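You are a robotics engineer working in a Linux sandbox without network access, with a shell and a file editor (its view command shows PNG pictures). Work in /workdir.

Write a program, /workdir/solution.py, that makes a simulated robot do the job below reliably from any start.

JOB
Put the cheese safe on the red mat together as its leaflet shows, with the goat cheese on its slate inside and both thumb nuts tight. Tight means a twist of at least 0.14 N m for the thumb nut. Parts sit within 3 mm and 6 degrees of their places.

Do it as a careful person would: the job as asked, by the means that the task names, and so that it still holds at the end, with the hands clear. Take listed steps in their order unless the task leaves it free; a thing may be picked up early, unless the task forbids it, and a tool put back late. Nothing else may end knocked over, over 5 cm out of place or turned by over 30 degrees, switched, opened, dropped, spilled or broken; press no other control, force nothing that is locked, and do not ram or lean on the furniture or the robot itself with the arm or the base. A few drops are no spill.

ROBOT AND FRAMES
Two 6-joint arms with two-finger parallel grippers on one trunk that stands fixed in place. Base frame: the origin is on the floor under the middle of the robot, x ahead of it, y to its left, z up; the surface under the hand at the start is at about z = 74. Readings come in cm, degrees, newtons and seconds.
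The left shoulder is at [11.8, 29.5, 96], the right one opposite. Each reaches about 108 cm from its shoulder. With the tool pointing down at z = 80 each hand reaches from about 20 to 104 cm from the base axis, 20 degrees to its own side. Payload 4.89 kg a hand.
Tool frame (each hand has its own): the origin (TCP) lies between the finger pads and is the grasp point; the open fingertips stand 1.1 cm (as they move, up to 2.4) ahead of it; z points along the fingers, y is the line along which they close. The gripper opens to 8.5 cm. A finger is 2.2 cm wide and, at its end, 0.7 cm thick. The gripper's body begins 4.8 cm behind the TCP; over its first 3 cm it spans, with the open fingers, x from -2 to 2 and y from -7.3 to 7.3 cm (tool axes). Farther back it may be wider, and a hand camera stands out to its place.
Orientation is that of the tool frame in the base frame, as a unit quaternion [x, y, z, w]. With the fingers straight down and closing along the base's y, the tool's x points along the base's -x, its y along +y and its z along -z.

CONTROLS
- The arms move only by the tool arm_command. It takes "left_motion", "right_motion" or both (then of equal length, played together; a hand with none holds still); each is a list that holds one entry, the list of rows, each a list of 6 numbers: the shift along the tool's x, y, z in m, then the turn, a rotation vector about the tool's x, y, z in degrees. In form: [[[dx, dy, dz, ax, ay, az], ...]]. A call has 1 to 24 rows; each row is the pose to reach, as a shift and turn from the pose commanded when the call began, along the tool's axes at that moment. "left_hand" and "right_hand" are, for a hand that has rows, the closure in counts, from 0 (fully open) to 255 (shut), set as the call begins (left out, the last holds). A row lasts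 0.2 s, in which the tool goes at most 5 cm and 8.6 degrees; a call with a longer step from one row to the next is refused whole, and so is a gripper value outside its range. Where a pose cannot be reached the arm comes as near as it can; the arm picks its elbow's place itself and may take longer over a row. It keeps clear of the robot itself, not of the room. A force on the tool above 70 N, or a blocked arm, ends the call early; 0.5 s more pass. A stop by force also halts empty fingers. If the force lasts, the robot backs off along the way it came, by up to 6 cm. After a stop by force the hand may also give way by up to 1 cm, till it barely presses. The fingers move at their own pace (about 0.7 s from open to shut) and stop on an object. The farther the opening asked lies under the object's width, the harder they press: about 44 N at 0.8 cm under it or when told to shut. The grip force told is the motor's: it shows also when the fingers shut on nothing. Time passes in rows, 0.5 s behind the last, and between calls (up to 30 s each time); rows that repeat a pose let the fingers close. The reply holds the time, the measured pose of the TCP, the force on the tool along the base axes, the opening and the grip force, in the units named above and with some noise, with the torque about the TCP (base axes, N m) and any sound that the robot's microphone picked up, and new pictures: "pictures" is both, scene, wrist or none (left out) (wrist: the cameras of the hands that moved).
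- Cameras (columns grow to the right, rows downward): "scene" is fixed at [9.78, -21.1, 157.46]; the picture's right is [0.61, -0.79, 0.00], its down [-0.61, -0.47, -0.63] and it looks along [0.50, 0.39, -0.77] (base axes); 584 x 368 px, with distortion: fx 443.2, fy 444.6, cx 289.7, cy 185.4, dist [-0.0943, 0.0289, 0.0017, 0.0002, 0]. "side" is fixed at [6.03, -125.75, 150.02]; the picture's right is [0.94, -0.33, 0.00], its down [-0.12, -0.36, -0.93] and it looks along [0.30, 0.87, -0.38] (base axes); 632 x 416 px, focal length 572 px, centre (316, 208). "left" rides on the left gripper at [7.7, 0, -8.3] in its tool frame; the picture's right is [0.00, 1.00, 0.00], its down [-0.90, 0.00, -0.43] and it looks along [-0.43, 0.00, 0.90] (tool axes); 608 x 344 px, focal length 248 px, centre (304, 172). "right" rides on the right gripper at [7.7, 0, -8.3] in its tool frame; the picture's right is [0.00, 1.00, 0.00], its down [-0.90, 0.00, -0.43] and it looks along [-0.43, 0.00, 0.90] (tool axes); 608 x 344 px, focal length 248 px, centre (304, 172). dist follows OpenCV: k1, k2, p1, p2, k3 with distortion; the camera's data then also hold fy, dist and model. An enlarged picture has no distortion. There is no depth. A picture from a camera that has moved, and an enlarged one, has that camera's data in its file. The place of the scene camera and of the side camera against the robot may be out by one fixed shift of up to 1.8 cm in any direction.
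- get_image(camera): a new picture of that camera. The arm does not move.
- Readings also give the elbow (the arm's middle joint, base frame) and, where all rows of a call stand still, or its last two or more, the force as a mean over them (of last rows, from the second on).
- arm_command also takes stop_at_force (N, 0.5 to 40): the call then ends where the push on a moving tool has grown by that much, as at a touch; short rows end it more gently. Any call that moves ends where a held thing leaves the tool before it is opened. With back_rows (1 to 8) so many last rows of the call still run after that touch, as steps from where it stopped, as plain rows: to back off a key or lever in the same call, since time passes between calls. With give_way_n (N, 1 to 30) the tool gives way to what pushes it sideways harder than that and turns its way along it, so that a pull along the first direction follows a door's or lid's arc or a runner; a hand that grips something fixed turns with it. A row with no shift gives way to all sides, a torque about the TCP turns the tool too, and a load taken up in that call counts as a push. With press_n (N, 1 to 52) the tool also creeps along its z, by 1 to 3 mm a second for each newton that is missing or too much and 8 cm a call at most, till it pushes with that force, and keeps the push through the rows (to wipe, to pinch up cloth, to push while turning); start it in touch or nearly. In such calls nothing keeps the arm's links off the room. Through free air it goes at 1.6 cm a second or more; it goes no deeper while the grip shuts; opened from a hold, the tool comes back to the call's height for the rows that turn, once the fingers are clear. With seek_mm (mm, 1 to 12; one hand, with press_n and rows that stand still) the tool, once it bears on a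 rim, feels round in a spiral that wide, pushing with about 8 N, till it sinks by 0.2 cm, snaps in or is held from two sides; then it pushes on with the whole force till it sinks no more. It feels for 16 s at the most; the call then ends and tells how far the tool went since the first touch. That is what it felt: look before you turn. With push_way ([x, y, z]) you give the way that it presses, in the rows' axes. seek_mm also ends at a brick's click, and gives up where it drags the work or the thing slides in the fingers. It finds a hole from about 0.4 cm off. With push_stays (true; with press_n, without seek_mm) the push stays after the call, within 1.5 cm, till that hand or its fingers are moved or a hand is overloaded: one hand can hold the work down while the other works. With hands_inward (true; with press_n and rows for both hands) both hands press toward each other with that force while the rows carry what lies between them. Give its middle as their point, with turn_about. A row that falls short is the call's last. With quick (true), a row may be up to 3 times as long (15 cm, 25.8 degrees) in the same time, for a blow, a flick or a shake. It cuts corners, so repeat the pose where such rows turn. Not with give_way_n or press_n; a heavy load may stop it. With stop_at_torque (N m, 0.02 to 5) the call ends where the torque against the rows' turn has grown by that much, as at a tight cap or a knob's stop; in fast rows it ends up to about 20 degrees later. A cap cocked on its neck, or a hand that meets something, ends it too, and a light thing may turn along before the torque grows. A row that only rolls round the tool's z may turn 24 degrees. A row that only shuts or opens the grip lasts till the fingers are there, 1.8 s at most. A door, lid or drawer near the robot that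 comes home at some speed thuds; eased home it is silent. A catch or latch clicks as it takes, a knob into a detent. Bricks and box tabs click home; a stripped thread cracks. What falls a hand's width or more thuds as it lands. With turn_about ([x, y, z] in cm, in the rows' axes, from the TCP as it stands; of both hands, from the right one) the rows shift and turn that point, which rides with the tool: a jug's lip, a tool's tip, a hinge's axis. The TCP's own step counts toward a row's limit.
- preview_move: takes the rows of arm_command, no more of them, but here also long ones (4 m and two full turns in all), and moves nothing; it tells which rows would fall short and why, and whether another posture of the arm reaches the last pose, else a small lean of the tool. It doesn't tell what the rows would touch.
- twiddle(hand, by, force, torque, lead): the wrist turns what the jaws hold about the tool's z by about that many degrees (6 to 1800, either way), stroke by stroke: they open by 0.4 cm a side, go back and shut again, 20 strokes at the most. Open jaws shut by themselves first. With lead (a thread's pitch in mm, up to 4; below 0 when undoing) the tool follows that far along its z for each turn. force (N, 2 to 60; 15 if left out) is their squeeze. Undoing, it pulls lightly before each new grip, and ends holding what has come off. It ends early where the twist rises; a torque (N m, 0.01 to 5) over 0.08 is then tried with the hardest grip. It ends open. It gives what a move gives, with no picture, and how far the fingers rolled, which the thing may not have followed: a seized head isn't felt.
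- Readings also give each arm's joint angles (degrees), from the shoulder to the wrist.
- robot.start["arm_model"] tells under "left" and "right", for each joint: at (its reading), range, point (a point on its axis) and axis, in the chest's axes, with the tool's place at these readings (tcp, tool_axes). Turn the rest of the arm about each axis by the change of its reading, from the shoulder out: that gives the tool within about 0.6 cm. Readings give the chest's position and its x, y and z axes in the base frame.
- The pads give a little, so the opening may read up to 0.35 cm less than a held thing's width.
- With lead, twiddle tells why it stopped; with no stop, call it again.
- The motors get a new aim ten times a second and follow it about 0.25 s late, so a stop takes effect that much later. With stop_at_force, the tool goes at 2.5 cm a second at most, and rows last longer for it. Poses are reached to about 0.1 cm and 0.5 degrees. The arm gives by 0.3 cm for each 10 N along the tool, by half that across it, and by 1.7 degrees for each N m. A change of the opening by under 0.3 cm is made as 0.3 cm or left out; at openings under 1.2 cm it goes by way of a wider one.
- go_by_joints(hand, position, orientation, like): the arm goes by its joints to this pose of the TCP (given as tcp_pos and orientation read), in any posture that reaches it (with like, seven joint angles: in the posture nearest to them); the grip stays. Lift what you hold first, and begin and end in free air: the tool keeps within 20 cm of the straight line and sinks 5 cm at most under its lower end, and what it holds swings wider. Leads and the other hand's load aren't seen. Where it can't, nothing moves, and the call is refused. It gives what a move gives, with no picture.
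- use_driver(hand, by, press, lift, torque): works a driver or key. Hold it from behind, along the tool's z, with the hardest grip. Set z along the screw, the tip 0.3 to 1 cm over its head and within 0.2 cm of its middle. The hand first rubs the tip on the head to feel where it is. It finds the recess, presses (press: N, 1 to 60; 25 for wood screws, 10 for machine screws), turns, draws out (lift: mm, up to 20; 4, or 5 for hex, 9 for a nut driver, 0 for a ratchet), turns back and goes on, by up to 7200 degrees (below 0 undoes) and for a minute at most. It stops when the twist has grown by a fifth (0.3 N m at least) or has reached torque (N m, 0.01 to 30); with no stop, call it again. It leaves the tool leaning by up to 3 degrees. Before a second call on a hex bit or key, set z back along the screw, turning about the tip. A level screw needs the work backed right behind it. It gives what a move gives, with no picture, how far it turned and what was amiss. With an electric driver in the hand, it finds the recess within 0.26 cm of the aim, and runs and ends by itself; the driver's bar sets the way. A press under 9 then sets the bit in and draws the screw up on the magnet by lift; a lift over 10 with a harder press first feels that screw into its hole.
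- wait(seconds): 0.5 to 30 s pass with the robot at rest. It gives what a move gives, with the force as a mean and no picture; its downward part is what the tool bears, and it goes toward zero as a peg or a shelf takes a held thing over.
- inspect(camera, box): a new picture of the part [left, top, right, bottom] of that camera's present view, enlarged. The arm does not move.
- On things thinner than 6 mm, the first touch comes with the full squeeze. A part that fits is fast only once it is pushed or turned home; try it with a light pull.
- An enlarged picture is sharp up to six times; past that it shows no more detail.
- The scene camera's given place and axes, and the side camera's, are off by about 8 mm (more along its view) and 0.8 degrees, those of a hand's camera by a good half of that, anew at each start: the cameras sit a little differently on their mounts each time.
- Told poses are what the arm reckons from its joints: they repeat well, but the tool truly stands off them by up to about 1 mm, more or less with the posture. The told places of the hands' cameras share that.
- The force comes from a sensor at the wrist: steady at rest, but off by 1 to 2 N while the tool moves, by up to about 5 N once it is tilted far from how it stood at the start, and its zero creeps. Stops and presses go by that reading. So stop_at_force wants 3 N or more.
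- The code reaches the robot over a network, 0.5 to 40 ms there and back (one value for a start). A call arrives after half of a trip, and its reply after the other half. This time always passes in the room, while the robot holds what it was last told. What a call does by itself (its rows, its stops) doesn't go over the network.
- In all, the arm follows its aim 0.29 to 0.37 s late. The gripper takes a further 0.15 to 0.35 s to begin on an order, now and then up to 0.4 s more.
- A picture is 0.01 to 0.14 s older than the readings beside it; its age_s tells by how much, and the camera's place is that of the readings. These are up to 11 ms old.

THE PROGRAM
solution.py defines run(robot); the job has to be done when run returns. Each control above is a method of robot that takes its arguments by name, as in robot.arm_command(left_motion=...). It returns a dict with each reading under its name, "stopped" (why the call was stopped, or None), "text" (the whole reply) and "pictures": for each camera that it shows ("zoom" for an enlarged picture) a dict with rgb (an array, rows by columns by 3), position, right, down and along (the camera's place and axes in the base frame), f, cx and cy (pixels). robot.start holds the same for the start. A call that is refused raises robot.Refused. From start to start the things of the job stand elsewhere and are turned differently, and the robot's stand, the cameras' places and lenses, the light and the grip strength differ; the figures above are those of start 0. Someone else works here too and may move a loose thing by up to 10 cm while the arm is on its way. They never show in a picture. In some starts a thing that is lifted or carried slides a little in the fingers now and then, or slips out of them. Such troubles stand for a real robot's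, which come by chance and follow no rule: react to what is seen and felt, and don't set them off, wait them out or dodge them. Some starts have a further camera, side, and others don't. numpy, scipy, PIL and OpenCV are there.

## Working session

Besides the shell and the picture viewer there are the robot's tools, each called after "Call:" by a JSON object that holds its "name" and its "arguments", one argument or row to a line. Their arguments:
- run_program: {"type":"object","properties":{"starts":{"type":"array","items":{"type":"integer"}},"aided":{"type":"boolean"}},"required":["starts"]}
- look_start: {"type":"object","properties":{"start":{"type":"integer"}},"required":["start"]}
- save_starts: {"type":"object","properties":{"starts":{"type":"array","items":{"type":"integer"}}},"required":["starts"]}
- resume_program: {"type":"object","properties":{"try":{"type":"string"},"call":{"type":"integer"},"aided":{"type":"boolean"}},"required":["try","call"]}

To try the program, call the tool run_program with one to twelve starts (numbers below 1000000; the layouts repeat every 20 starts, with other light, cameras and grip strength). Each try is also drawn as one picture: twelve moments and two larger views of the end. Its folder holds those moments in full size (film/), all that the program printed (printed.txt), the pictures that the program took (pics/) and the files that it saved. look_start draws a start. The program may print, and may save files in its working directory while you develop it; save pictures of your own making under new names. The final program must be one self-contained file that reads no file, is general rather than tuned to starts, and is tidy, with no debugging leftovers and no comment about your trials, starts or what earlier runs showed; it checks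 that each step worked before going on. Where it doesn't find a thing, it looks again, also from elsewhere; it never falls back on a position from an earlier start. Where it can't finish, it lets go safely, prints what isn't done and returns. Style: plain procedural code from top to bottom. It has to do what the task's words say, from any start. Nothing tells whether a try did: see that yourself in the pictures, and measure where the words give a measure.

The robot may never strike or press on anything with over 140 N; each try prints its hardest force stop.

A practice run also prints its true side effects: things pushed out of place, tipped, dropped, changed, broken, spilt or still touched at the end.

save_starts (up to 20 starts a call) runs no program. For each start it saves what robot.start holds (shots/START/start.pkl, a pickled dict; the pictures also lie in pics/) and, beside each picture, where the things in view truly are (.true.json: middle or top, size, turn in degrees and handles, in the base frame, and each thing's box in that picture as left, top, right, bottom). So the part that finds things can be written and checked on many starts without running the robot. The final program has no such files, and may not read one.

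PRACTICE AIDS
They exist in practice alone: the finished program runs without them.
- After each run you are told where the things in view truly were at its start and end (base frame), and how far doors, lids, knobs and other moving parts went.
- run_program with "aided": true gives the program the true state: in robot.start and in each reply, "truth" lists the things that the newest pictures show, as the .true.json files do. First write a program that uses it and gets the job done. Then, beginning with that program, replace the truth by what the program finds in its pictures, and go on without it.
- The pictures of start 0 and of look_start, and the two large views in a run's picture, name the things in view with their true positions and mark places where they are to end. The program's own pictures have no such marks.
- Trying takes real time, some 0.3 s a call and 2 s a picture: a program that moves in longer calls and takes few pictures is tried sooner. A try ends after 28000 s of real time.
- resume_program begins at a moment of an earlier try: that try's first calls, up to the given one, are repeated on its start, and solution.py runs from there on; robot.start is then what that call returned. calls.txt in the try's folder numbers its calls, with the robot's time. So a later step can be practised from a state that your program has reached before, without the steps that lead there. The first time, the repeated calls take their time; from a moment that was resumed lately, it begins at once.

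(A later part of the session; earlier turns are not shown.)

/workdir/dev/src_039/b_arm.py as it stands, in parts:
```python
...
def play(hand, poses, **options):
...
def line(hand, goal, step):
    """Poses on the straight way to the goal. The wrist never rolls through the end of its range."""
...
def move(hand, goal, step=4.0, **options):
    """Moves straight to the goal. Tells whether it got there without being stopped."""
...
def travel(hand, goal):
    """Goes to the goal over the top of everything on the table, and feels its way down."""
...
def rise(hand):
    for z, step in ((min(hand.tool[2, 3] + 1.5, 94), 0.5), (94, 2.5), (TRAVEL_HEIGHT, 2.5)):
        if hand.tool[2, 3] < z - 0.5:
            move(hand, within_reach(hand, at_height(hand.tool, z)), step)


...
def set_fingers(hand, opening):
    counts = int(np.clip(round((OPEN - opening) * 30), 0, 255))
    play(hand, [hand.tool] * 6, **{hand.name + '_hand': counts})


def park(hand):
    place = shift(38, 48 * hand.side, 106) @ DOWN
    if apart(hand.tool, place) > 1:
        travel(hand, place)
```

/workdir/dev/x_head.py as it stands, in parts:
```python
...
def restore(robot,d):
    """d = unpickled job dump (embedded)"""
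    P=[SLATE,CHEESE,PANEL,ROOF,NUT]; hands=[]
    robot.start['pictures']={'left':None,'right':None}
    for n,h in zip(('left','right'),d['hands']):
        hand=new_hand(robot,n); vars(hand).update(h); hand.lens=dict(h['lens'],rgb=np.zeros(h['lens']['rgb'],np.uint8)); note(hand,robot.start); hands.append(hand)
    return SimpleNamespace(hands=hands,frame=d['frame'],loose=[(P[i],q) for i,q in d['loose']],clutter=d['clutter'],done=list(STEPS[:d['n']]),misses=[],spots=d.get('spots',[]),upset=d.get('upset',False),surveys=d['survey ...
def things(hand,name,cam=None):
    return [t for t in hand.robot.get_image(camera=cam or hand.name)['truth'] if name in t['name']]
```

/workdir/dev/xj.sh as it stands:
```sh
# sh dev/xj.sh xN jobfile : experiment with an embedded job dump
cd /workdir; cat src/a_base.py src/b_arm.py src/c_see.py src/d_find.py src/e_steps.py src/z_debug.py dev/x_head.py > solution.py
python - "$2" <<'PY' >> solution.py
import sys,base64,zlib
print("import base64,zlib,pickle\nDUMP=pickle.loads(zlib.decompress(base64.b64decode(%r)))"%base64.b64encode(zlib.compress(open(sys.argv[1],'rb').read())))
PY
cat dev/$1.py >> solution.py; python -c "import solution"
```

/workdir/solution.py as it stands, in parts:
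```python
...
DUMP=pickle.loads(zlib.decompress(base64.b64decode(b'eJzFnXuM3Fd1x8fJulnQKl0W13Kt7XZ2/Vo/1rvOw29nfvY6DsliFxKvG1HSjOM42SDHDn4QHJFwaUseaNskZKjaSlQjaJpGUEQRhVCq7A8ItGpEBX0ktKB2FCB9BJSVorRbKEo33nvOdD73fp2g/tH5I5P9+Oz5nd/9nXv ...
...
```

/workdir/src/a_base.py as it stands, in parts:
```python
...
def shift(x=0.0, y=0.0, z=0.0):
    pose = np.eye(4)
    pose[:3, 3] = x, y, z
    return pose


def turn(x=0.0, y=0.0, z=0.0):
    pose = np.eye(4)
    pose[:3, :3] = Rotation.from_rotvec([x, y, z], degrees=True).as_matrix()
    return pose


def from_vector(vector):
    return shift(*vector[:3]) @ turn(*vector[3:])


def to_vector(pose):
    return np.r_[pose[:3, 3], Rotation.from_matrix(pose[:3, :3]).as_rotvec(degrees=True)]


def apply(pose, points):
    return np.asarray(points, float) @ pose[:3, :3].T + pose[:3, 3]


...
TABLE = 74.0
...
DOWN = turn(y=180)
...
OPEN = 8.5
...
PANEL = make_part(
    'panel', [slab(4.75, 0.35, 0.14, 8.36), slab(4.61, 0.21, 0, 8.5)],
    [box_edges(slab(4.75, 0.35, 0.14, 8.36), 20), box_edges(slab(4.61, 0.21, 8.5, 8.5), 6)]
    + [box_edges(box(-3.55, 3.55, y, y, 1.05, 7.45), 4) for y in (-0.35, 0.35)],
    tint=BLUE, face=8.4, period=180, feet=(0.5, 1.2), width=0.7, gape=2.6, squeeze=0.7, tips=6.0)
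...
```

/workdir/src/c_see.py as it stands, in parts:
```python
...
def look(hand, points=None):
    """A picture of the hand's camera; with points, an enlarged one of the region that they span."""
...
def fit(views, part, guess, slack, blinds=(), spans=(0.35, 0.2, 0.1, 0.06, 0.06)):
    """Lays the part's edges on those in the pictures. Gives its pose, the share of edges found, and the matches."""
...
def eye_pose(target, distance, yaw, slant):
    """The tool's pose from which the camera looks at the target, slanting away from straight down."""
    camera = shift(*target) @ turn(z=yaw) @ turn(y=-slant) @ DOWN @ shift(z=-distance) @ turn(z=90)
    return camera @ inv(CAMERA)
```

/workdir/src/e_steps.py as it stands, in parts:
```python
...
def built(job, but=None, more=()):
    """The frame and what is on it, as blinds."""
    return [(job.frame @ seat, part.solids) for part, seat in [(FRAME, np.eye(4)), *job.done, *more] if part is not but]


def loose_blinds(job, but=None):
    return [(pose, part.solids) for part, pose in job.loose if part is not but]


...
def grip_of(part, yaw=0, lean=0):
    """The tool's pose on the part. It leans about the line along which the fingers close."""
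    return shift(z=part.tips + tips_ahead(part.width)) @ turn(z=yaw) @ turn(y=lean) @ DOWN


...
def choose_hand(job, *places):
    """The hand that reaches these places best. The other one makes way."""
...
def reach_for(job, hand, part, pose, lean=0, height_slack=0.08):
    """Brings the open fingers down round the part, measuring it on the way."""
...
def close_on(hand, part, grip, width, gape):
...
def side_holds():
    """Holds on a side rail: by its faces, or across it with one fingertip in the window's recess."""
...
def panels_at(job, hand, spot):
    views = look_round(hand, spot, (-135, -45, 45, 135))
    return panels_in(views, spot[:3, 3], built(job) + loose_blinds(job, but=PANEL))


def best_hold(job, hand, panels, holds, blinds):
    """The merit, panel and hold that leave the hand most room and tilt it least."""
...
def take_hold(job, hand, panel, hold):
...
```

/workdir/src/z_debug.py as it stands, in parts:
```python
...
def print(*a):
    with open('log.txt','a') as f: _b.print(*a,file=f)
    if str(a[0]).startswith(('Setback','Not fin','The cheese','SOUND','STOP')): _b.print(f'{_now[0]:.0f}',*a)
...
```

```bash
cd /workdir; cut -c1-260 runs/042_start56/log.txt | head -60
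```

```text
  [001 t=613 frame 0.87/0.87 n=180 [ 83.59   1.37  74.01   0.    -0.   177.38]]
SURVEY 5 [ 83.59   1.37 177.38] [('panel', [47.8, 29.0, 74.5, 3.6]), ('roof', [61.8, -17.5, 74.0, 47.4]), ('thumb nut', [71.2, -2.2, 74.0, 0.0]), ('thumb nut', [74.2, 13.2, 74.0, 0.0])] spots [[48.0, 27.0], [95.0, -14.0], [99.5, 29.0], [63.0, 42.0], [32.0, -38
  panel [ 47.99  28.9   74.41  71.94 -65.38 -64.96] [0.85 0.83 0.84 0.86 0.83 0.86]
ROUND 1 t=663 [48.  27.  78.5] 1
hold left 0 -inf
hold left 6 1.0599822348219823 [47.99 28.9  74.41 66.3  73.23 73.41] [  4.15   2.43   4.25 -69.28 -69.28 -69.28] (1.2, 2.6) 0.26690802067706126
  panel [ 48.03  28.73  74.42  71.68 -64.88 -65.91] [0.81 0.8  0.8  0.82 0.8  0.82]
ROUND 2 t=695 [47.99 28.9  78.5 ] 1
hold right 12 1.0399898703597539 [ 48.03  28.73  74.42  71.68 -64.88 -65.91] [  4.15   2.43   4.25 -69.28  69.28  69.28] (1.2, 2.6) 0.6091463003523715
SOUND 739.7 thud
STOP 739.7 stopped in row 17 (right hand): the held thing left the tool; the commanded pose is now the measured one [50.02, 0.12, 100.97]
Setback: the panel slipped out of the fingers
  [002 t=748 frame 0.89/0.89 n=314 [ 83.59   1.36  74.01   0.     0.   177.31]]
SURVEY 6 [ 83.59   1.36 177.31] [('panel', [42.2, 21.5, 74.5, 137.4]), ('roof', [61.8, -17.5, 74.0, 47.4]), ('thumb nut', [71.2, -2.2, 74.0, 0.0]), ('thumb nut', [74.2, 13.2, 74.0, 0.0])] spots [[99.5, 7.0], [40.5, 21.0], [32.5, -37.5], [71.0, -47.5], [99.5, 2
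  [003 t=792 frame 0.91/0.91 n=546 [ 83.56   1.36  74.     0.04  -0.01 177.36]]
  [004 t=792 panel 0.27/0.22 n=197 [78.28  1.6  75.55 -0.05 -0.16 87.5 ]]
sits panel [-0.    0.05  0.35 -0.15 -0.07  0.14] 0.27
  [005 t=803 frame 0.88/0.88 n=573 [ 83.59   1.33  74.02  -0.    -0.01 177.34]]
  [006 t=803 panel 0.35/0.34 n=225 [78.34  1.63 75.5   0.06  0.02 87.16]]
sits panel [ 0.06  0.    0.28  0.05 -0.02 -0.18] 0.35
ROUND 3 t=824 [99.5  7.  78.5] 0
  panel [ 39.66  20.87  74.42  85.42 -34.26 -35.15] [0.75 0.81 0.75 0.81 0.78 0.75]
ROUND 4 t=849 [40.5 21.  78.5] 1
hold left 0 -inf
hold left 12 1.0178923049907604 [ 39.66  20.87  74.42  85.42 -34.26 -35.15] [  4.15   2.43   4.25 -69.28  69.28  69.28] (1.2, 2.6) 0.649863104564481
  panel [ 39.74  20.73  74.43  43.44 101.75 101.09] [0.84 0.84 0.84 0.83 0.83 0.84]
ROUND 5 t=881 [39.66 20.87 78.5 ] 1
hold right 6 1.0594040070913877 [ 39.74  20.73  74.43  84.59 -33.77 -36.35] [  4.15   2.43   4.25 -69.28  69.28  69.28] (1.2, 2.6) 1.6503265244369787
SOUND 922.0 thud
STOP 922.0 stopped in row 14 (right hand): the held thing left the tool; the commanded pose is now the measured one [49.63, 1.11, 100.83]
Setback: the panel slipped out of the fingers
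SOUND 926.1 thud
  [007 t=930 frame 0.84/0.84 n=322 [ 83.56   1.37  74.01   0.    -0.   177.34]]
SURVEY 7 [ 83.56   1.37 177.34] [('panel', [67.2, -22.8, 74.5, 47.0]), ('roof', [61.8, -17.5, 74.0, 47.4]), ('thumb nut', [71.2, -2.2, 74.0, 0.0]), ('thumb nut', [74.2, 13.2, 74.0, 0.0])] spots [[99.5, -14.0], [70.5, -48.5], [31.0, -44.5], [22.0, 29.5], [63.0,
  [008 t=973 frame 0.88/0.88 n=544 [ 83.55   1.34  74.03   0.06  -0.   177.35]]
  [009 t=973 panel 0.22/0.22 n=197 [78.3   1.51 75.5  -0.32  0.08 87.28]]
sits panel [-0.06  0.02  0.26 -0.2   0.26 -0.06] 0.22
  [010 t=984 frame 0.89/0.89 n=578 [ 83.57   1.33  73.99   0.01  -0.01 177.33]]
  [011 t=984 panel 0.29/0.27 n=207 [78.31  1.63 75.48  0.45  0.3  87.84]]
sits panel [ 0.04 -0.01  0.29  0.47 -0.08  0.51] 0.29
ROUND 6 t=1007 [ 99.5 -14.   78.5] 0
ROUND 7 t=1033 [ 70.5 -48.5  78.5] 0
Setback: the right hand was stopped on its way
  [012 t=1061 frame 0.84/0.84 n=264 [ 83.56   1.33  74.01   0.    -0.   177.37]]
SURVEY 8 [ 83.56   1.33 177.37] [('roof', [61.8, -17.5, 74.0, 47.4]), ('thumb nut', [71.2, -2.2, 74.0, 0.0]), ('thumb nut', [74.2, 13.2, 74.0, 0.0])] spots [[99.5, -13.5], [99.5, 7.0], [64.0, 46.0], [28.0, -27.0], [22.0, -14.0]]
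  [013 t=1106 frame 0.90/0.90 n=518 [ 83.56   1.35  74.02   0.03   0.   177.34]]
  [014 t=1106 panel 0.32/0.22 n=197 [78.24  1.61 75.57  0.03 -0.21 87.29]]
sits panel [ 0.    0.08  0.35 -0.13 -0.16 -0.05] 0.32
  [015 t=1117 frame 0.89/0.89 n=574 [ 83.55   1.33  74.     0.02  -0.01 177.34]]
  [016 t=1117 panel 0.38/0.26 n=224 [78.3   1.58 75.58  0.18  0.05 87.38]]
sits panel [-0.   -0.    0.37  0.14 -0.08  0.03] 0.38
ROUND 8 t=1139 [ 99.5 -13.5  78.5] 0
ROUND 9 t=1167 [99.5  7.  78.5] 0
ROUND 10 t=1191 [64.  46.  78.5] 0
Setback: the left hand was stopped on its way
  [017 t=1223 frame 0.86/0.86 n=295 [ 83.55   1.39  74.01   0.    -0.   177.36]]
SURVEY 9 [ 83.55   1.39 177.36] [('panel', [62.0, -15.0, 74.5, 144.6]), ('roof', [61.8, -17.5, 74.0, 47.4]), ('thumb nut', [71.2, -2.2, 74.0, 0.0]), ('thumb nut', [74.2, 13.2, 74.0, 0.0])] spots [[99.5, -13.0], [99.5, 7.0], [63.0, 39.5], [32.5, -37.5], [71.5, 
  [018 t=1267 frame 0.91/0.91 n=543 [ 83.59   1.36  74.     0.01  -0.01 177.34]]
  [019 t=1267 panel 0.31/0.24 n=197 [78.3   1.6  75.54 -0.45 -0.24 87.14]]
sits panel [ 0.    0.08  0.34 -0.45  0.13 -0.2 ] 0.31
```

```bash
cd /workdir; awk '$2>693 && $2<745' runs/042_start56/calls.txt | tr '\n' ';'; cat > dev/x14.py <<'EOF'
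def scene_zoom(robot,p,tag,half=55):
    c=np.array([9.78,-21.1,157.46]); R=np.array([[.61,-.79,0],[-.61,-.47,-.63],[.5,.39,-.77]]); q=R@(np.array(p)-c); u=443*q[:2]/q[2]*(1-.0943*(q[:2]@q[:2])/q[2]**2)+(290,185)
    u=np.clip(u,(half+1,half*.63+1),(583-half,367-half*.63))
    r=robot.inspect(camera='scene',box=[int(u[0]-half),int(u[1]-half*.63),int(u[0]+half),int(u[1]+half*.63)]); SHOTS.append(r['pictures']['zoom']['rgb']); return r
SHOTS=[]
def state(hand,tag):
    r=scene_zoom(hand.robot,apply(hand.tool,(0,0,2.4)),tag)
    t=min([t for t in things(hand,'gauze')] or [None],key=lambda t:t and norm(np.array(t['centre'])-hand.tool[:3,3]))
    _b.print(tag,round(r['time']),'open',hand.opening,'F',hand.reply[hand.name+'_gripper_force'],hand.reply[hand.name+'_contact_force'],'in tool',t and (apply(inv(hand.tool),t['centre']),t['tilt']))
def run(robot):
  try:
    job=restore(robot,DUMP); L,R=job.hands; H=R
    panels=panels_at(job,H,shift(48,28.8,78.5))
    m,panel,hold=best_hold(job,H,panels,side_holds(),built(job))
    take_hold(job,H,panel,hold); _b.print(to_vector(inv(panel@hold[0])@H.tool)); state(H,'closed')
    move(H,shift(z=3)@H.tool,.5); state(H,'up3')
    robot.wait(seconds=10); state(H,'waited')
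    move(H,shift(z=8)@H.tool,2.5); state(H,'up')
    for p in(30,60,80,90):
        move(H,shift(48,20,90)@turn(z=45)@turn(y=180-p)); state(H,f'pitch{p}')
  except Setback as e: _b.print(e)
  while len(SHOTS)%4: SHOTS.append(SHOTS[-1]*0)
  cv2.imwrite('shots.jpg',np.vstack([np.hstack([cv2.resize(s,(440,277)) for s in SHOTS[i:i+4]]) for i in range(0,len(SHOTS),4)])[:,:,::-1])
EOF
sh dev/xj.sh x14 runs/039_start56/job_5_608.5.pkl
```

```text
355 695.4 s arm_command;356 695.5 s inspect;357 707.8 s arm_command;358 712.4 s arm_command;359 714.2 s arm_command;360 718.9 s arm_command;361 723.2 s arm_command;362 724.4 s arm_command;363 728.1 s arm_command;364 730.3 s arm_command;365 732.2 s arm_command;366 734.6 s arm_command;367 736.1 s arm_command;368 739.7 s arm_command;369 744.0 s arm_command;
```

Call:
{"name": "resume_program", "arguments": {
  "try": "039_start56",
  "call": 320,
  "aided": true
}}

```text
start 56: the program crashed; ended at 662 s after 19 calls; force stops 0; side effects: cs panel0 is still touched; picture: runs/043_start56/film.png
truly, at the start (base frame, cm): cheese safe frame middle [83.7, 1.4, 79.7], turned -2.0 degrees; cheese slate middle [79.1, -19.7, 74.6], turned 36.0 degrees; goat cheese box middle [83.5, -30.0, 75.4], turned -137.0 degrees; gauze panel middle [55.0, 10.3, 78.7], turned -85.0 degrees; gauze panel middle [59.2, 10.7, 78.7], turned -85.0 degrees; gauze panel middle [63.4, 11.1, 78.7], turned -85.0 degrees; gauze panel middle [67.5, 11.5, 78.7], turned -85.0 degrees; cheese safe roof middle [61.9, -17.5, 75.6], turned 48.0 degrees; thumb nut middle [74.4, 13.4, 74.8], turned -3.0 degrees; thumb nut middle [71.4, -2.3, 74.8], turned -89.0 degrees; small valve middle [66.0, 35.0, 77.7], turned -125.0 degrees; grinder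 spring middle [69.0, -33.5, 75.0], turned -90.0 degrees; grinder body middle [79.0, -38.5, 78.3], turned -90.0 degrees; grinding cone middle [67.0, -40.0, 74.9], turned -90.0 degrees; control knob middle [66.0, 28.7, 74.9], turned -30.0 degrees; small valve middle [72.0, 35.0, 77.7], turned -40.0 degrees
truly, at the end (base frame, cm): cheese safe frame middle [83.7, 1.3, 79.7], turned -3.0 degrees; cheese slate middle [83.7, 1.4, 75.4], turned 87.0 degrees; goat cheese box middle [83.8, 1.3, 77.5], turned -59.0 degrees; gauze panel middle [48.1, 29.0, 74.4], turned 95.0 degrees; gauze panel middle [84.0, 6.6, 79.4], turned -3.0 degrees; gauze panel middle [83.4, -3.9, 79.4], turned 178.0 degrees; gauze panel middle [88.9, 1.1, 79.4], turned -93.0 degrees; cheese safe roof middle [61.9, -17.5, 75.6], turned 48.0 degrees; thumb nut middle [74.4, 13.4, 74.8], turned -3.0 degrees; thumb nut middle [71.4, -2.3, 74.8], turned -89.0 degrees; control knob middle [66.0, 28.7, 74.9], turned -30.0 degrees; panel holder middle [61.3, 10.9, 74.8], turned -85.0 degrees; small valve middle [66.0, 35.0, 77.7], turned -125.0 degrees; short valve holder middle [69.0, 35.0, 74.8], turned -90.0 degrees; control knob middle [72.5, 28.7, 74.9], turned -130.0 degrees; small valve middle [72.0, 35.0, 77.7], turned -40.0 degrees
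[-0.01  0.08 -0.05  0.05  0.31  0.03]
Traceback (most recent call last):
  File "solution.py", line 1342, in run
    take_hold(job,H,panel,hold); _b.print(to_vector(inv(panel@hold[0])@H.tool)); state(H,'closed')
                                                                                 ~~~~~^^^^^^^^^^^^
  File "solution.py", line 1336, in state
    _b.print(tag,round(r['time']),'open',hand.opening,'F',hand.reply[hand.name+'_gripper_force'],hand.reply[hand.name+'_contact_force'],'in tool',t and (apply(inv(hand.tool),t['centre']),t['tilt']))
                       ~^^^^^^^^
KeyError: 'time'
```

View /workdir/runs/043_start56/shots.jpg

```text
The path /workdir/runs/043_start56/shots.jpg does not exist. Please provide a valid path.
```

```bash
cd /workdir; sed -i "s/round(r\['time'\])/_now[0]/" dev/x14.py; sed -n '/^def scene_zoom/,/^def run/p' dev/x14.py | head -n -1 >> dev/x_head.py; cat >> dev/x_head.py <<'EOF'
def save_shots():
    while len(SHOTS)%4: SHOTS.append(SHOTS[-1]*0)
    if SHOTS: cv2.imwrite('shots.jpg',np.vstack([np.hstack([cv2.resize(s,(440,277)) for s in SHOTS[i:i+4]]) for i in range(0,len(SHOTS),4)])[:,:,::-1])
EOF
sh dev/xj.sh x14 runs/039_start56/job_5_608.5.pkl
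```

```text
(no output)
```

Call:
{"name": "resume_program", "arguments": {
  "try": "039_start56",
  "call": 320,
  "aided": true
}}

```text
start 56: the program ran to its end; ended at 686 s after 40 calls; force stops 0; side effects: cs panel0 is still touched; picture: runs/044_start56/film.png
truly, at the start (base frame, cm): cheese safe frame middle [83.7, 1.4, 79.7], turned -2.0 degrees; cheese slate middle [79.1, -19.7, 74.6], turned 36.0 degrees; goat cheese box middle [83.5, -30.0, 75.4], turned -137.0 degrees; gauze panel middle [55.0, 10.3, 78.7], turned -85.0 degrees; gauze panel middle [59.2, 10.7, 78.7], turned -85.0 degrees; gauze panel middle [63.4, 11.1, 78.7], turned -85.0 degrees; gauze panel middle [67.5, 11.5, 78.7], turned -85.0 degrees; cheese safe roof middle [61.9, -17.5, 75.6], turned 48.0 degrees; thumb nut middle [74.4, 13.4, 74.8], turned -3.0 degrees; thumb nut middle [71.4, -2.3, 74.8], turned -89.0 degrees; small valve middle [66.0, 35.0, 77.7], turned -125.0 degrees; grinder spring middle [69.0, -33.5, 75.0], turned -90.0 degrees; grinder body middle [79.0, -38.5, 78.3], turned -90.0 degrees; grinding cone middle [67.0, -40.0, 74.9], turned -90.0 degrees; control knob middle [66.0, 28.7, 74.9], turned -30.0 degrees; small valve middle [72.0, 35.0, 77.7], turned -40.0 degrees
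truly, at the end (base frame, cm): cheese safe frame middle [83.7, 1.3, 79.7], turned -3.0 degrees; cheese slate middle [83.7, 1.4, 75.4], turned 87.0 degrees; goat cheese box middle [83.8, 1.3, 77.5], turned -59.0 degrees; gauze panel middle [46.9, 24.8, 90.1], turned 134.0 degrees; gauze panel middle [84.0, 6.6, 79.4], turned -3.0 degrees; gauze panel middle [83.4, -3.9, 79.4], turned 178.0 degrees; gauze panel middle [88.9, 1.1, 79.4], turned -93.0 degrees; cheese safe roof middle [61.9, -17.5, 75.6], turned 48.0 degrees; thumb nut middle [74.4, 13.4, 74.8], turned -3.0 degrees; thumb nut middle [71.4, -2.3, 74.8], turned -89.0 degrees; panel holder middle [61.3, 10.9, 74.8], turned -85.0 degrees; control knob middle [66.0, 28.7, 74.9], turned -30.0 degrees; small valve middle [66.0, 35.0, 77.7], turned -125.0 degrees; short valve holder middle [69.0, 35.0, 74.8], turned -90.0 degrees; control knob middle [72.5, 28.7, 74.9], turned -130.0 degrees; small valve middle [72.0, 35.0, 77.7], turned -40.0 degrees
[-0.01  0.01 -0.02 -0.19  0.08 -0.05]
closed 662.7 open 1.16 F 32.1 [0.7, 0.1, 0.1] in tool (array([-0.09,  4.28,  2.49]), 90)
up3 665.2 open 1.16 F 31.9 [0.0, -0.2, -0.4] in tool (array([-0.11,  4.28,  2.52]), 90)
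waited 665.2 open 1.16 F 31.9 [0.0, -0.2, -0.4] in tool (array([-0.11,  4.28,  2.52]), 90)
up 677.8 open 1.16 F 32.0 [0.0, 0.1, -0.4] in tool (array([-0.11,  4.27,  2.58]), 90)
pitch30 680.7 open 1.16 F 32.2 [0.1, 0.2, 0.0] in tool (array([-0.14,  4.17,  2.6 ]), 59)
pitch60 682.6 open 1.16 F 31.3 [-0.4, -0.6, -0.9] in tool (array([-0.09,  4.22,  2.61]), 30)
pitch80 684.4 open 1.16 F 32.0 [-1.0, -0.8, -0.9] in tool (array([-0.05,  4.2 ,  2.64]), 10)
686 STOP 685.7 stopped in row 4 (right hand): the arm was blocked (forearm on something outside); the commanded pose is now the measured one [48.01, 20.09, 90.12]
pitch90 685.7 open 1.16 F 31.8 [-1.1, -1.6, -1.2] in tool (array([0.04, 4.14, 2.66]), 1)
```

View /workdir/runs/044_start56/shots.jpg

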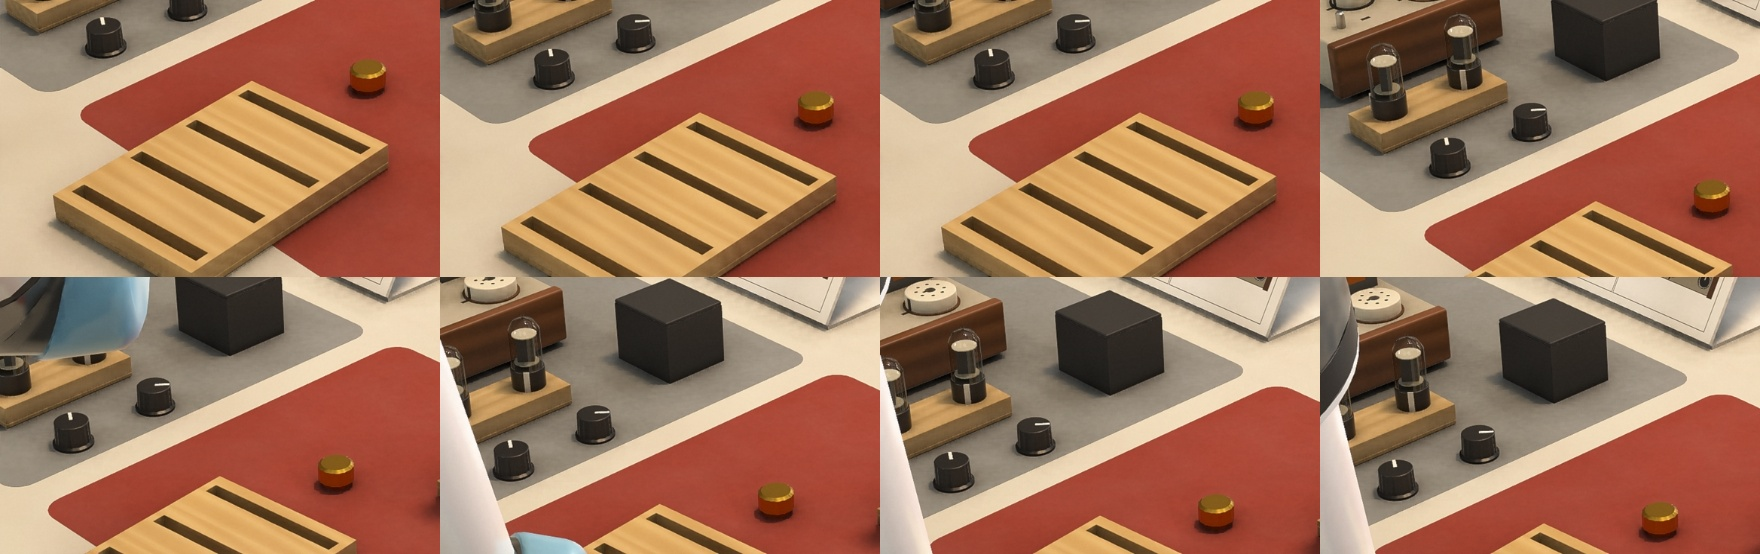

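```bash
cd /workdir; cat > dev/x14.py <<'EOF'
def st(hand,tag):
    v=look(hand); SHOTS.append(v.lens['rgb'])
    p,s,_=fit([v],PANEL,v.tool@hand.grip,(.3,.3,.3,3,3,3),(),(.35,.2,.1,.06,.06)); hand.grip=inv(v.tool)@p
    t=min([t for t in things(hand,'gauze')] or [None],key=lambda t:t and norm(np.array(t['centre'])-hand.tool[:3,3]))
    _b.print(tag,_now[0],hand.opening,hand.reply[hand.name+'_gripper_force'],'cam',to_vector(inv(G0[0])@hand.grip),round(s,2),'true',t and apply(inv(hand.tool),t['centre']))
G0=[]
def run(robot):
  try:
    job=restore(robot,DUMP); L,R=job.hands; H=R
    panels=panels_at(job,H,shift(48,28.8,78.5))
    m,panel,hold=best_hold(job,H,panels,side_holds(),built(job))
    grip,width,gape=hold; goal=panel@grip
    set_fingers(H,2.2); travel(H,goal@shift(z=-3)); move(H,goal@shift(z=-.4),.3); ok=move(H,goal@shift(z=.4),.04,stop_at_force=3.5)
    _b.print(ok,to_vector(inv(goal)@H.tool),H.reply['right_contact_force'])
    close_on(H,PANEL,grip,width,gape); G0.append(H.grip); _b.print(to_vector(inv(goal)@H.tool),H.reply['right_contact_force']); st(H,'closed')
    move(H,shift(z=3)@H.tool,.5); st(H,'up3')
    rise(H); st(H,'risen')
    move(H,shift(50,0,104)@turn(z=30)@turn(y=180)); st(H,'moved')
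    move(H,shift(50,0,104)@turn(z=30)@turn(y=90)); st(H,'pitched')
    _b.print(H.reply['right_joint angles'],H.reply['right_elbow'])
    robot.wait(seconds=30); st(H,'waited')
    for k in range(3):
        move(H,shift(50,10,100)@turn(z=30)@turn(y=150)); move(H,shift(50,0,104)@turn(z=30)@turn(y=90)); st(H,'again')
  except Setback as e: _b.print(e)
  save_shots()
EOF
sh dev/xj.sh x14 runs/039_start56/job_5_608.5.pkl
```

```text
(no output)
```

Call:
{"name": "resume_program", "arguments": {
  "try": "039_start56",
  "call": 320,
  "aided": true
}}

```text
start 56: the program ran to its end; ended at 723 s after 45 calls; force stops 0; side effects: cs panel0 on the floor; picture: runs/045_start56/film.png
truly, at the start (base frame, cm): cheese safe frame middle [83.7, 1.4, 79.7], turned -2.0 degrees; cheese slate middle [79.1, -19.7, 74.6], turned 36.0 degrees; goat cheese box middle [83.5, -30.0, 75.4], turned -137.0 degrees; gauze panel middle [55.0, 10.3, 78.7], turned -85.0 degrees; gauze panel middle [59.2, 10.7, 78.7], turned -85.0 degrees; gauze panel middle [63.4, 11.1, 78.7], turned -85.0 degrees; gauze panel middle [67.5, 11.5, 78.7], turned -85.0 degrees; cheese safe roof middle [61.9, -17.5, 75.6], turned 48.0 degrees; thumb nut middle [74.4, 13.4, 74.8], turned -3.0 degrees; thumb nut middle [71.4, -2.3, 74.8], turned -89.0 degrees; small valve middle [66.0, 35.0, 77.7], turned -125.0 degrees; grinder spring middle [69.0, -33.5, 75.0], turned -90.0 degrees; grinder body middle [79.0, -38.5, 78.3], turned -90.0 degrees; grinding cone middle [67.0, -40.0, 74.9], turned -90.0 degrees; control knob middle [66.0, 28.7, 74.9], turned -30.0 degrees; small valve middle [72.0, 35.0, 77.7], turned -40.0 degrees
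truly, at the end (base frame, cm): cheese safe frame middle [83.7, 1.3, 79.7], turned -3.0 degrees; cheese slate middle [83.7, 1.4, 75.4], turned 87.0 degrees; goat cheese box middle [83.8, 1.3, 77.5], turned -59.0 degrees; gauze panel middle [24.2, 13.2, 59.2], turned 63.0 degrees; gauze panel middle [84.0, 6.6, 79.4], turned -3.0 degrees; gauze panel middle [83.4, -3.9, 79.4], turned 178.0 degrees; gauze panel middle [88.9, 1.1, 79.4], turned -93.0 degrees; cheese safe roof middle [61.9, -17.5, 75.6], turned 48.0 degrees; thumb nut middle [74.4, 13.4, 74.8], turned -3.0 degrees; thumb nut middle [71.4, -2.3, 74.8], turned -89.0 degrees; panel holder middle [61.3, 10.9, 74.8], turned -85.0 degrees; control knob middle [66.0, 28.7, 74.9], turned -30.0 degrees; small valve middle [66.0, 35.0, 77.7], turned -125.0 degrees; control knob middle [72.5, 28.7, 74.9], turned -130.0 degrees; small valve middle [72.0, 35.0, 77.7], turned -40.0 degrees; short valve holder middle [69.0, 35.0, 74.8], turned -90.0 degrees
False [-0.06  0.03  0.02 -0.33 -0.04 -0.04] [0.7, -0.2, 1.1]
[-0.06  0.02 -0.01 -0.33 -0.04 -0.04] [0.3, 0.3, 1.0]
closed 665.6 1.16 31.8 cam [-0.01  0.08  0.18  0.52 -0.6   1.89] 0.84 true [-0.03  4.29  2.49]
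up3 668.2 1.16 32.6 cam [ 0.01  0.15  0.31  0.68 -0.74  2.53] 0.67 true [-0.11  4.35  2.59]
risen 673.8 1.16 32.0 cam [ 0.01  0.18  0.31  0.76 -0.74  2.76] 0.67 true [-0.06  4.31  2.53]
moved 676.4 1.16 32.1 cam [ 0.    0.16  0.31  0.68 -0.66  2.72] 0.72 true [-0.08  4.3   2.58]
pitched 679.9 1.16 31.8 cam [ 0.08  0.14  0.18  1.23 -1.2   1.38] 0.73 true [0.01 4.27 2.61]
[31.9, 33.9, 0.0, 128.7, 252.7, 92.0, -0.3] [25.81, -28.89, 131.32]
waited 679.9 1.16 31.8 cam [ 0.11  0.16  0.18  1.61 -1.55  1.18] 0.73 true [0.11 4.28 2.61]
again 716.0 1.16 31.7 cam [ 0.26  0.29  0.18  3.06 -2.82  0.69] 0.67 true [0.01 4.29 2.58]
again 721.4 1.16 31.5 cam [ 0.24  0.28  0.17  3.27 -3.    0.85] 0.74 true [0.01 4.28 2.63]
723 SOUND 723.0 thud
723 STOP 723.0 stopped in row 5 (right hand): the held thing left the tool; the commanded pose is now the measured one [49.99, 5.15, 101.91]
the panel slipped out of the fingers
```

View /workdir/runs/045_start56/shots.jpg

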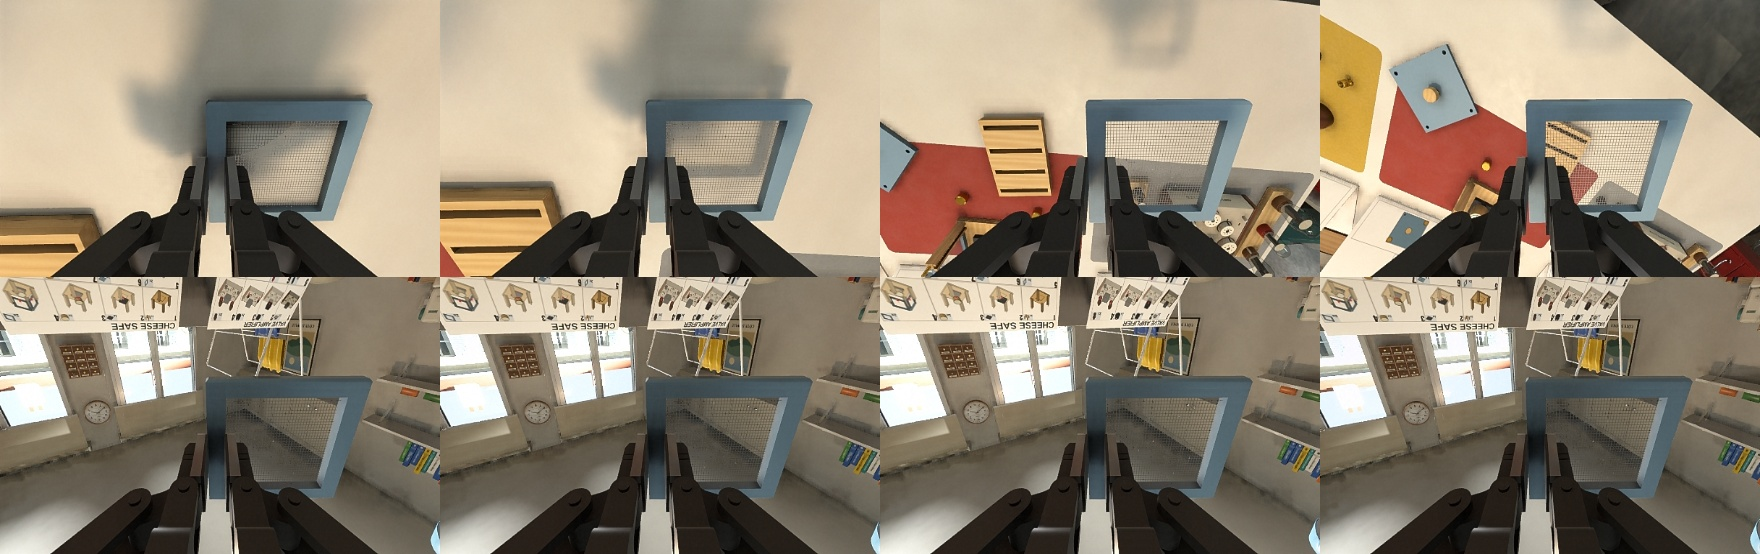

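```bash
cd /workdir; grep "in hand" runs/039_start56/log.txt | head; cat >> dev/x_head.py <<'EOF'
def lay_flat(job,xy,yaw=0,tilt=25,z=0.6):
    item=[i for i in job.loose if i[0] is PANEL][0]; job.loose=[i for i in job.loose if i is not item]
    hand=choose_hand(job,item[1],shift(*xy)); reach_for(job,hand,PANEL,item[1]); close_on(hand,PANEL,grip_of(PANEL),.7,2.6); rise(hand)
    travel(hand,shift(*xy,TABLE+z)@turn(z=yaw)@turn(x=tilt)@grip_of(PANEL))
    hand.part=None; set_fingers(hand,OPEN); move(hand,hand.tool@shift(z=-6),1.5); rise(hand); return hand
def glide(hand,goal,step,deg):
    P=line(hand,goal,step); a=norm(to_vector(inv(hand.tool)@goal)[3:]); n=max(len(P),int(a/deg)+1); s0=hand.tool; v=to_vector(inv(s0)@goal)
    P=[s0@from_vector(v*s) for s in np.arange(1,n+1)/n]+[goal]*2
    for i in range(0,len(P),22): play(hand,P[i:i+22])
EOF
cat > dev/x15.py <<'EOF'
def flat_one(job):
    for h in job.hands: park(h)
    T=[]
    for h in job.hands:
        travel(h,eye_pose((52,15*h.side,74),42,0,12)); T+=[t for t in things(h,'gauze') if t['tilt']>80 and 74<t['centre'][2]<74.6]; park(h)
    return T[0]['centre'] if T else None
def run(robot):
    job=restore(robot,DUMP); L,R=job.hands
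    _b.print([(p.name,q[:2,3].round()) for p,q in job.loose])
    for cmd,step,deg in((0,4,8),(1.0,4,8),(0,1.5,3),(1.0,1.5,3)):
        c=flat_one(job)
        if c is None: lay_flat(job,(44,0)); c=flat_one(job)
        H=choose_hand(job,shift(*c)); panels=panels_at(job,H,shift(c[0],c[1],78.5))
        m,panel,hold=best_hold(job,H,panels,side_holds()[-6:],built(job)+loose_blinds(job))
        grip,width,gape=hold; goal=panel@grip
        set_fingers(H,2.2); travel(H,goal@shift(z=-3)); move(H,goal@shift(z=-.4),.3); ok=move(H,goal@shift(z=.4),.04,stop_at_force=3.5)
        set_fingers(H,cmd); H.part,H.grip,H.source=PANEL,inv(grip),H.tool@inv(grip); k=0; t0=_now[0]; back=H.tool
        _b.print(cmd,step,deg,ok,(inv(goal)@H.tool)[2,3],H.opening,H.reply[H.name+'_gripper_force'])
        try:
            rise(H); yaw=-30*H.side
            move(H,shift(50,0,100)@turn(z=yaw)@DOWN,step)
            for k in range(1,7):
                glide(H,shift(50,0,104)@turn(z=yaw)@turn(y=90),step,deg); glide(H,shift(50,10*H.side,100)@turn(z=yaw)@turn(y=160),step,deg)
                if not H.reply['stopped'] is None: break
            _b.print('held',k,_now[0]-t0,H.opening)
            travel(H,shift(z=.3)@back); H.part=None; set_fingers(H,2.6); rise(H)
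        except Setback as e: _b.print('fell',k,_now[0]-t0)
EOF
sh dev/xj.sh x15 runs/039_start59/job_2_269.3.pkl
```

```text
in hand [ 0.03  0.03 -0.02  0.12  0.21 -0.18] 0.76
in hand [ 0.02  0.03 -0.02  0.18  0.08 -0.22] 1.0
in hand [-0.08  0.02  0.03  0.08  0.35 -0.  ] 0.96
in hand [-0.08  0.03  0.04  0.17  0.43 -0.  ] 0.98
in hand [ 0.07  0.01 -0.   -0.12 -0.18 -0.19] 0.9
in hand [-0.02  0.02  0.04 -0.06  0.33 -0.23] 0.82
in hand [ 0.07  0.02 -0.    0.   -0.21 -0.22] 0.89
in hand [-3.35 -0.02  0.72 -0.28 23.19 -0.02] 0.86
in hand [ 0.11 -0.02 -0.09 -0.33  0.09  0.03] 0.91
```

Call:
{"name": "resume_program", "arguments": {
  "try": "039_start59",
  "call": 136,
  "aided": true
}}

```text
start 59: the program ran to its end; ended at 946 s after 236 calls; force stops 0; side effects: none; picture: runs/046_start59/film.png
truly, at the start (base frame, cm): cheese safe frame middle [71.0, 8.2, 79.7], turned -112.0 degrees; cheese slate middle [77.7, -12.6, 74.6], turned -176.0 degrees; goat cheese box middle [55.7, 8.3, 75.4], turned -171.0 degrees; gauze panel middle [68.3, 25.7, 78.7], turned -88.0 degrees; gauze panel middle [72.5, 25.9, 78.7], turned -88.0 degrees; gauze panel middle [76.7, 26.1, 78.7], turned -88.0 degrees; gauze panel middle [80.9, 26.2, 78.7], turned -88.0 degrees; cheese safe roof middle [57.0, -11.1, 75.6], turned 96.0 degrees; thumb nut middle [52.5, 23.3, 74.8], turned -75.0 degrees; thumb nut middle [63.0, 24.4, 74.8], turned -157.0 degrees; small valve middle [61.0, 45.0, 77.7], turned -125.0 degrees; small valve middle [67.0, 45.0, 77.7], turned -40.0 degrees; grinder spring middle [64.0, -23.5, 75.0], turned -90.0 degrees; short valve holder middle [64.0, 45.0, 74.8], turned -90.0 degrees; control knob middle [61.0, 38.7, 74.9],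 turned -30.0 degrees; control knob middle [67.5, 38.7, 74.9], turned -130.0 degrees
truly, at the end (base frame, cm): cheese safe frame middle [71.0, 8.2, 79.7], turned -112.0 degrees; cheese slate middle [71.0, 8.2, 75.5], turned -112.0 degrees; goat cheese box middle [71.0, 8.2, 77.5], turned -133.0 degrees; gauze panel middle [44.3, -4.3, 74.3], turned 0.0 degrees; gauze panel middle [72.5, 25.9, 78.7], turned -88.0 degrees; gauze panel middle [76.7, 26.1, 78.7], turned -88.0 degrees; gauze panel middle [80.9, 26.2, 78.7], turned -88.0 degrees; cheese safe roof middle [57.0, -11.1, 75.6], turned 96.0 degrees; thumb nut middle [52.5, 23.3, 74.8], turned -75.0 degrees; thumb nut middle [63.0, 24.4, 74.8], turned -157.0 degrees; small valve middle [61.0, 45.0, 77.7], turned -125.0 degrees; grinder spring middle [64.0, -23.5, 75.0], turned -90.0 degrees; control knob middle [61.0, 38.7, 74.9], turned -30.0 degrees; small valve middle [67.0, 45.0, 77.7], turned -40.0 degrees; grinding cone middle [62.0, -30.0, 74.9], turned -90.0 degrees; short valve holder middle [64.0, 45.0, 74.8], turned -90.0 degrees
[('panel', array([68., 26.])), ('panel', array([72., 26.])), ('panel', array([81., 26.])), ('panel', array([76., 26.])), ('roof', array([ 57., -11.])), ('thumb nut', array([63., 24.])), ('thumb nut', array([52., 23.]))]
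0 4 8 False -0.04201422238079999 1.15 44.2
held 6 43.69999999999999 1.15
1.0 4 8 False -0.06881685682162697 1.15 19.0
held 6 43.69999999999993 1.15
0 1.5 3 False -0.05601089562695449 1.15 44.0
held 6 88.5 1.15
1.0 1.5 3 False -0.05753505129342784 1.15 18.1
held 6 88.79999999999995 1.15
```

```bash
cd /workdir; sed -i 's/((0,4,8),(1.0,4,8),(0,1.5,3),(1.0,1.5,3))/((0,1.5,3),(1.0,1.5,3),(1.0,4,8),(0,4,8))/' dev/x15.py; sh dev/xj.sh x15 runs/039_start56/job_2_261.1.pkl
```

```text
(no output)
```

Call:
{"name": "resume_program", "arguments": {
  "try": "039_start56",
  "call": 134,
  "aided": true
}}

```text
start 56: the program crashed; ended at 742 s after 176 calls; force stops 0; side effects: none; picture: runs/047_start56/film.png
truly, at the start (base frame, cm): cheese safe frame middle [83.7, 1.4, 79.7], turned -2.0 degrees; cheese slate middle [79.1, -19.7, 74.6], turned 36.0 degrees; goat cheese box middle [83.5, -30.0, 75.4], turned -137.0 degrees; gauze panel middle [55.0, 10.3, 78.7], turned -85.0 degrees; gauze panel middle [59.2, 10.7, 78.7], turned -85.0 degrees; gauze panel middle [63.4, 11.1, 78.7], turned -85.0 degrees; gauze panel middle [67.5, 11.5, 78.7], turned -85.0 degrees; cheese safe roof middle [61.9, -17.5, 75.6], turned 48.0 degrees; thumb nut middle [74.4, 13.4, 74.8], turned -3.0 degrees; thumb nut middle [71.4, -2.3, 74.8], turned -89.0 degrees; small valve middle [66.0, 35.0, 77.7], turned -125.0 degrees; grinder spring middle [69.0, -33.5, 75.0], turned -90.0 degrees; grinder body middle [79.0, -38.5, 78.3], turned -90.0 degrees; grinding cone middle [67.0, -40.0, 74.9], turned -90.0 degrees; control knob middle [66.0, 28.7, 74.9], turned -30.0 degrees; small valve middle [72.0, 35.0, 77.7], turned -40.0 degrees
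truly, at the end (base frame, cm): cheese safe frame middle [83.7, 1.4, 79.7], turned -2.0 degrees; cheese slate middle [83.7, 1.4, 75.5], turned 88.0 degrees; goat cheese box middle [83.8, 1.3, 77.5], turned -59.0 degrees; gauze panel middle [54.5, 10.2, 78.7], turned -84.0 degrees; gauze panel middle [58.7, 10.6, 78.7], turned -84.0 degrees; gauze panel middle [65.0, 2.8, 75.5], turned 142.0 degrees; gauze panel middle [68.1, 11.6, 78.7], turned -84.0 degrees; cheese safe roof middle [61.9, -17.5, 75.6], turned 48.0 degrees; thumb nut middle [74.4, 13.4, 74.8], turned -3.0 degrees; thumb nut middle [71.4, -2.3, 74.8], turned -89.0 degrees; panel holder middle [61.3, 10.9, 74.8], turned -84.0 degrees; control knob middle [66.0, 28.7, 74.9], turned -30.0 degrees; control knob middle [72.5, 28.7, 74.9], turned -130.0 degrees; small valve middle [66.0, 35.0, 77.7], turned -125.0 degrees; small valve middle [72.0, 35.0, 77.7], turned -40.0 degrees; short valve holder middle [69.0, 35.0, 74.8], turned -90.0 degrees
[('panel', array([63., 11.])), ('panel', array([68., 12.])), ('panel', array([55., 10.])), ('panel', array([59., 11.])), ('roof', array([ 62., -18.])), ('thumb nut', array([71., -2.])), ('thumb nut', array([74., 13.]))]
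0 1.5 3 False -0.05687060013602263 1.16 31.4
395 STOP 394.7 stopped in row 5 (right hand): the held thing left the tool; the commanded pose is now the measured one [48.18, -4.47, 87.88]
fell 0 3.1999999999999886
1.0 1.5 3 True 0.3102438839918449 0.97 0.1
held 6 87.89999999999998 0.97
1.0 4 8 False 0.0620295468034584 1.16 15.9
690 SOUND 689.6 thud, thud
690 STOP 689.6 stopped in row 8 (left hand): the held thing left the tool; the commanded pose is now the measured one [50.05, 1.44, 103.48]
held 6 42.39999999999998 0.97
Traceback (most recent call last):
  File "solution.py", line 1360, in run
    if c is None: lay_flat(job,(44,0)); c=flat_one(job)
                  ~~~~~~~~^^^^^^^^^^^^
  File "solution.py", line 1340, in lay_flat
    hand=choose_hand(job,item[1],shift(*xy)); reach_for(job,hand,PANEL,item[1]); close_on(hand,PANEL,grip_of(PANEL),.7,2.6); rise(hand)
                                              ~~~~~~~~~^^^^^^^^^^^^^^^^^^^^^^^^
  File "solution.py", line 881, in reach_for
    raise Setback(f'the {part.name} is not where it seemed to be')
<run_path>.Setback: the panel is not where it seemed to be
```

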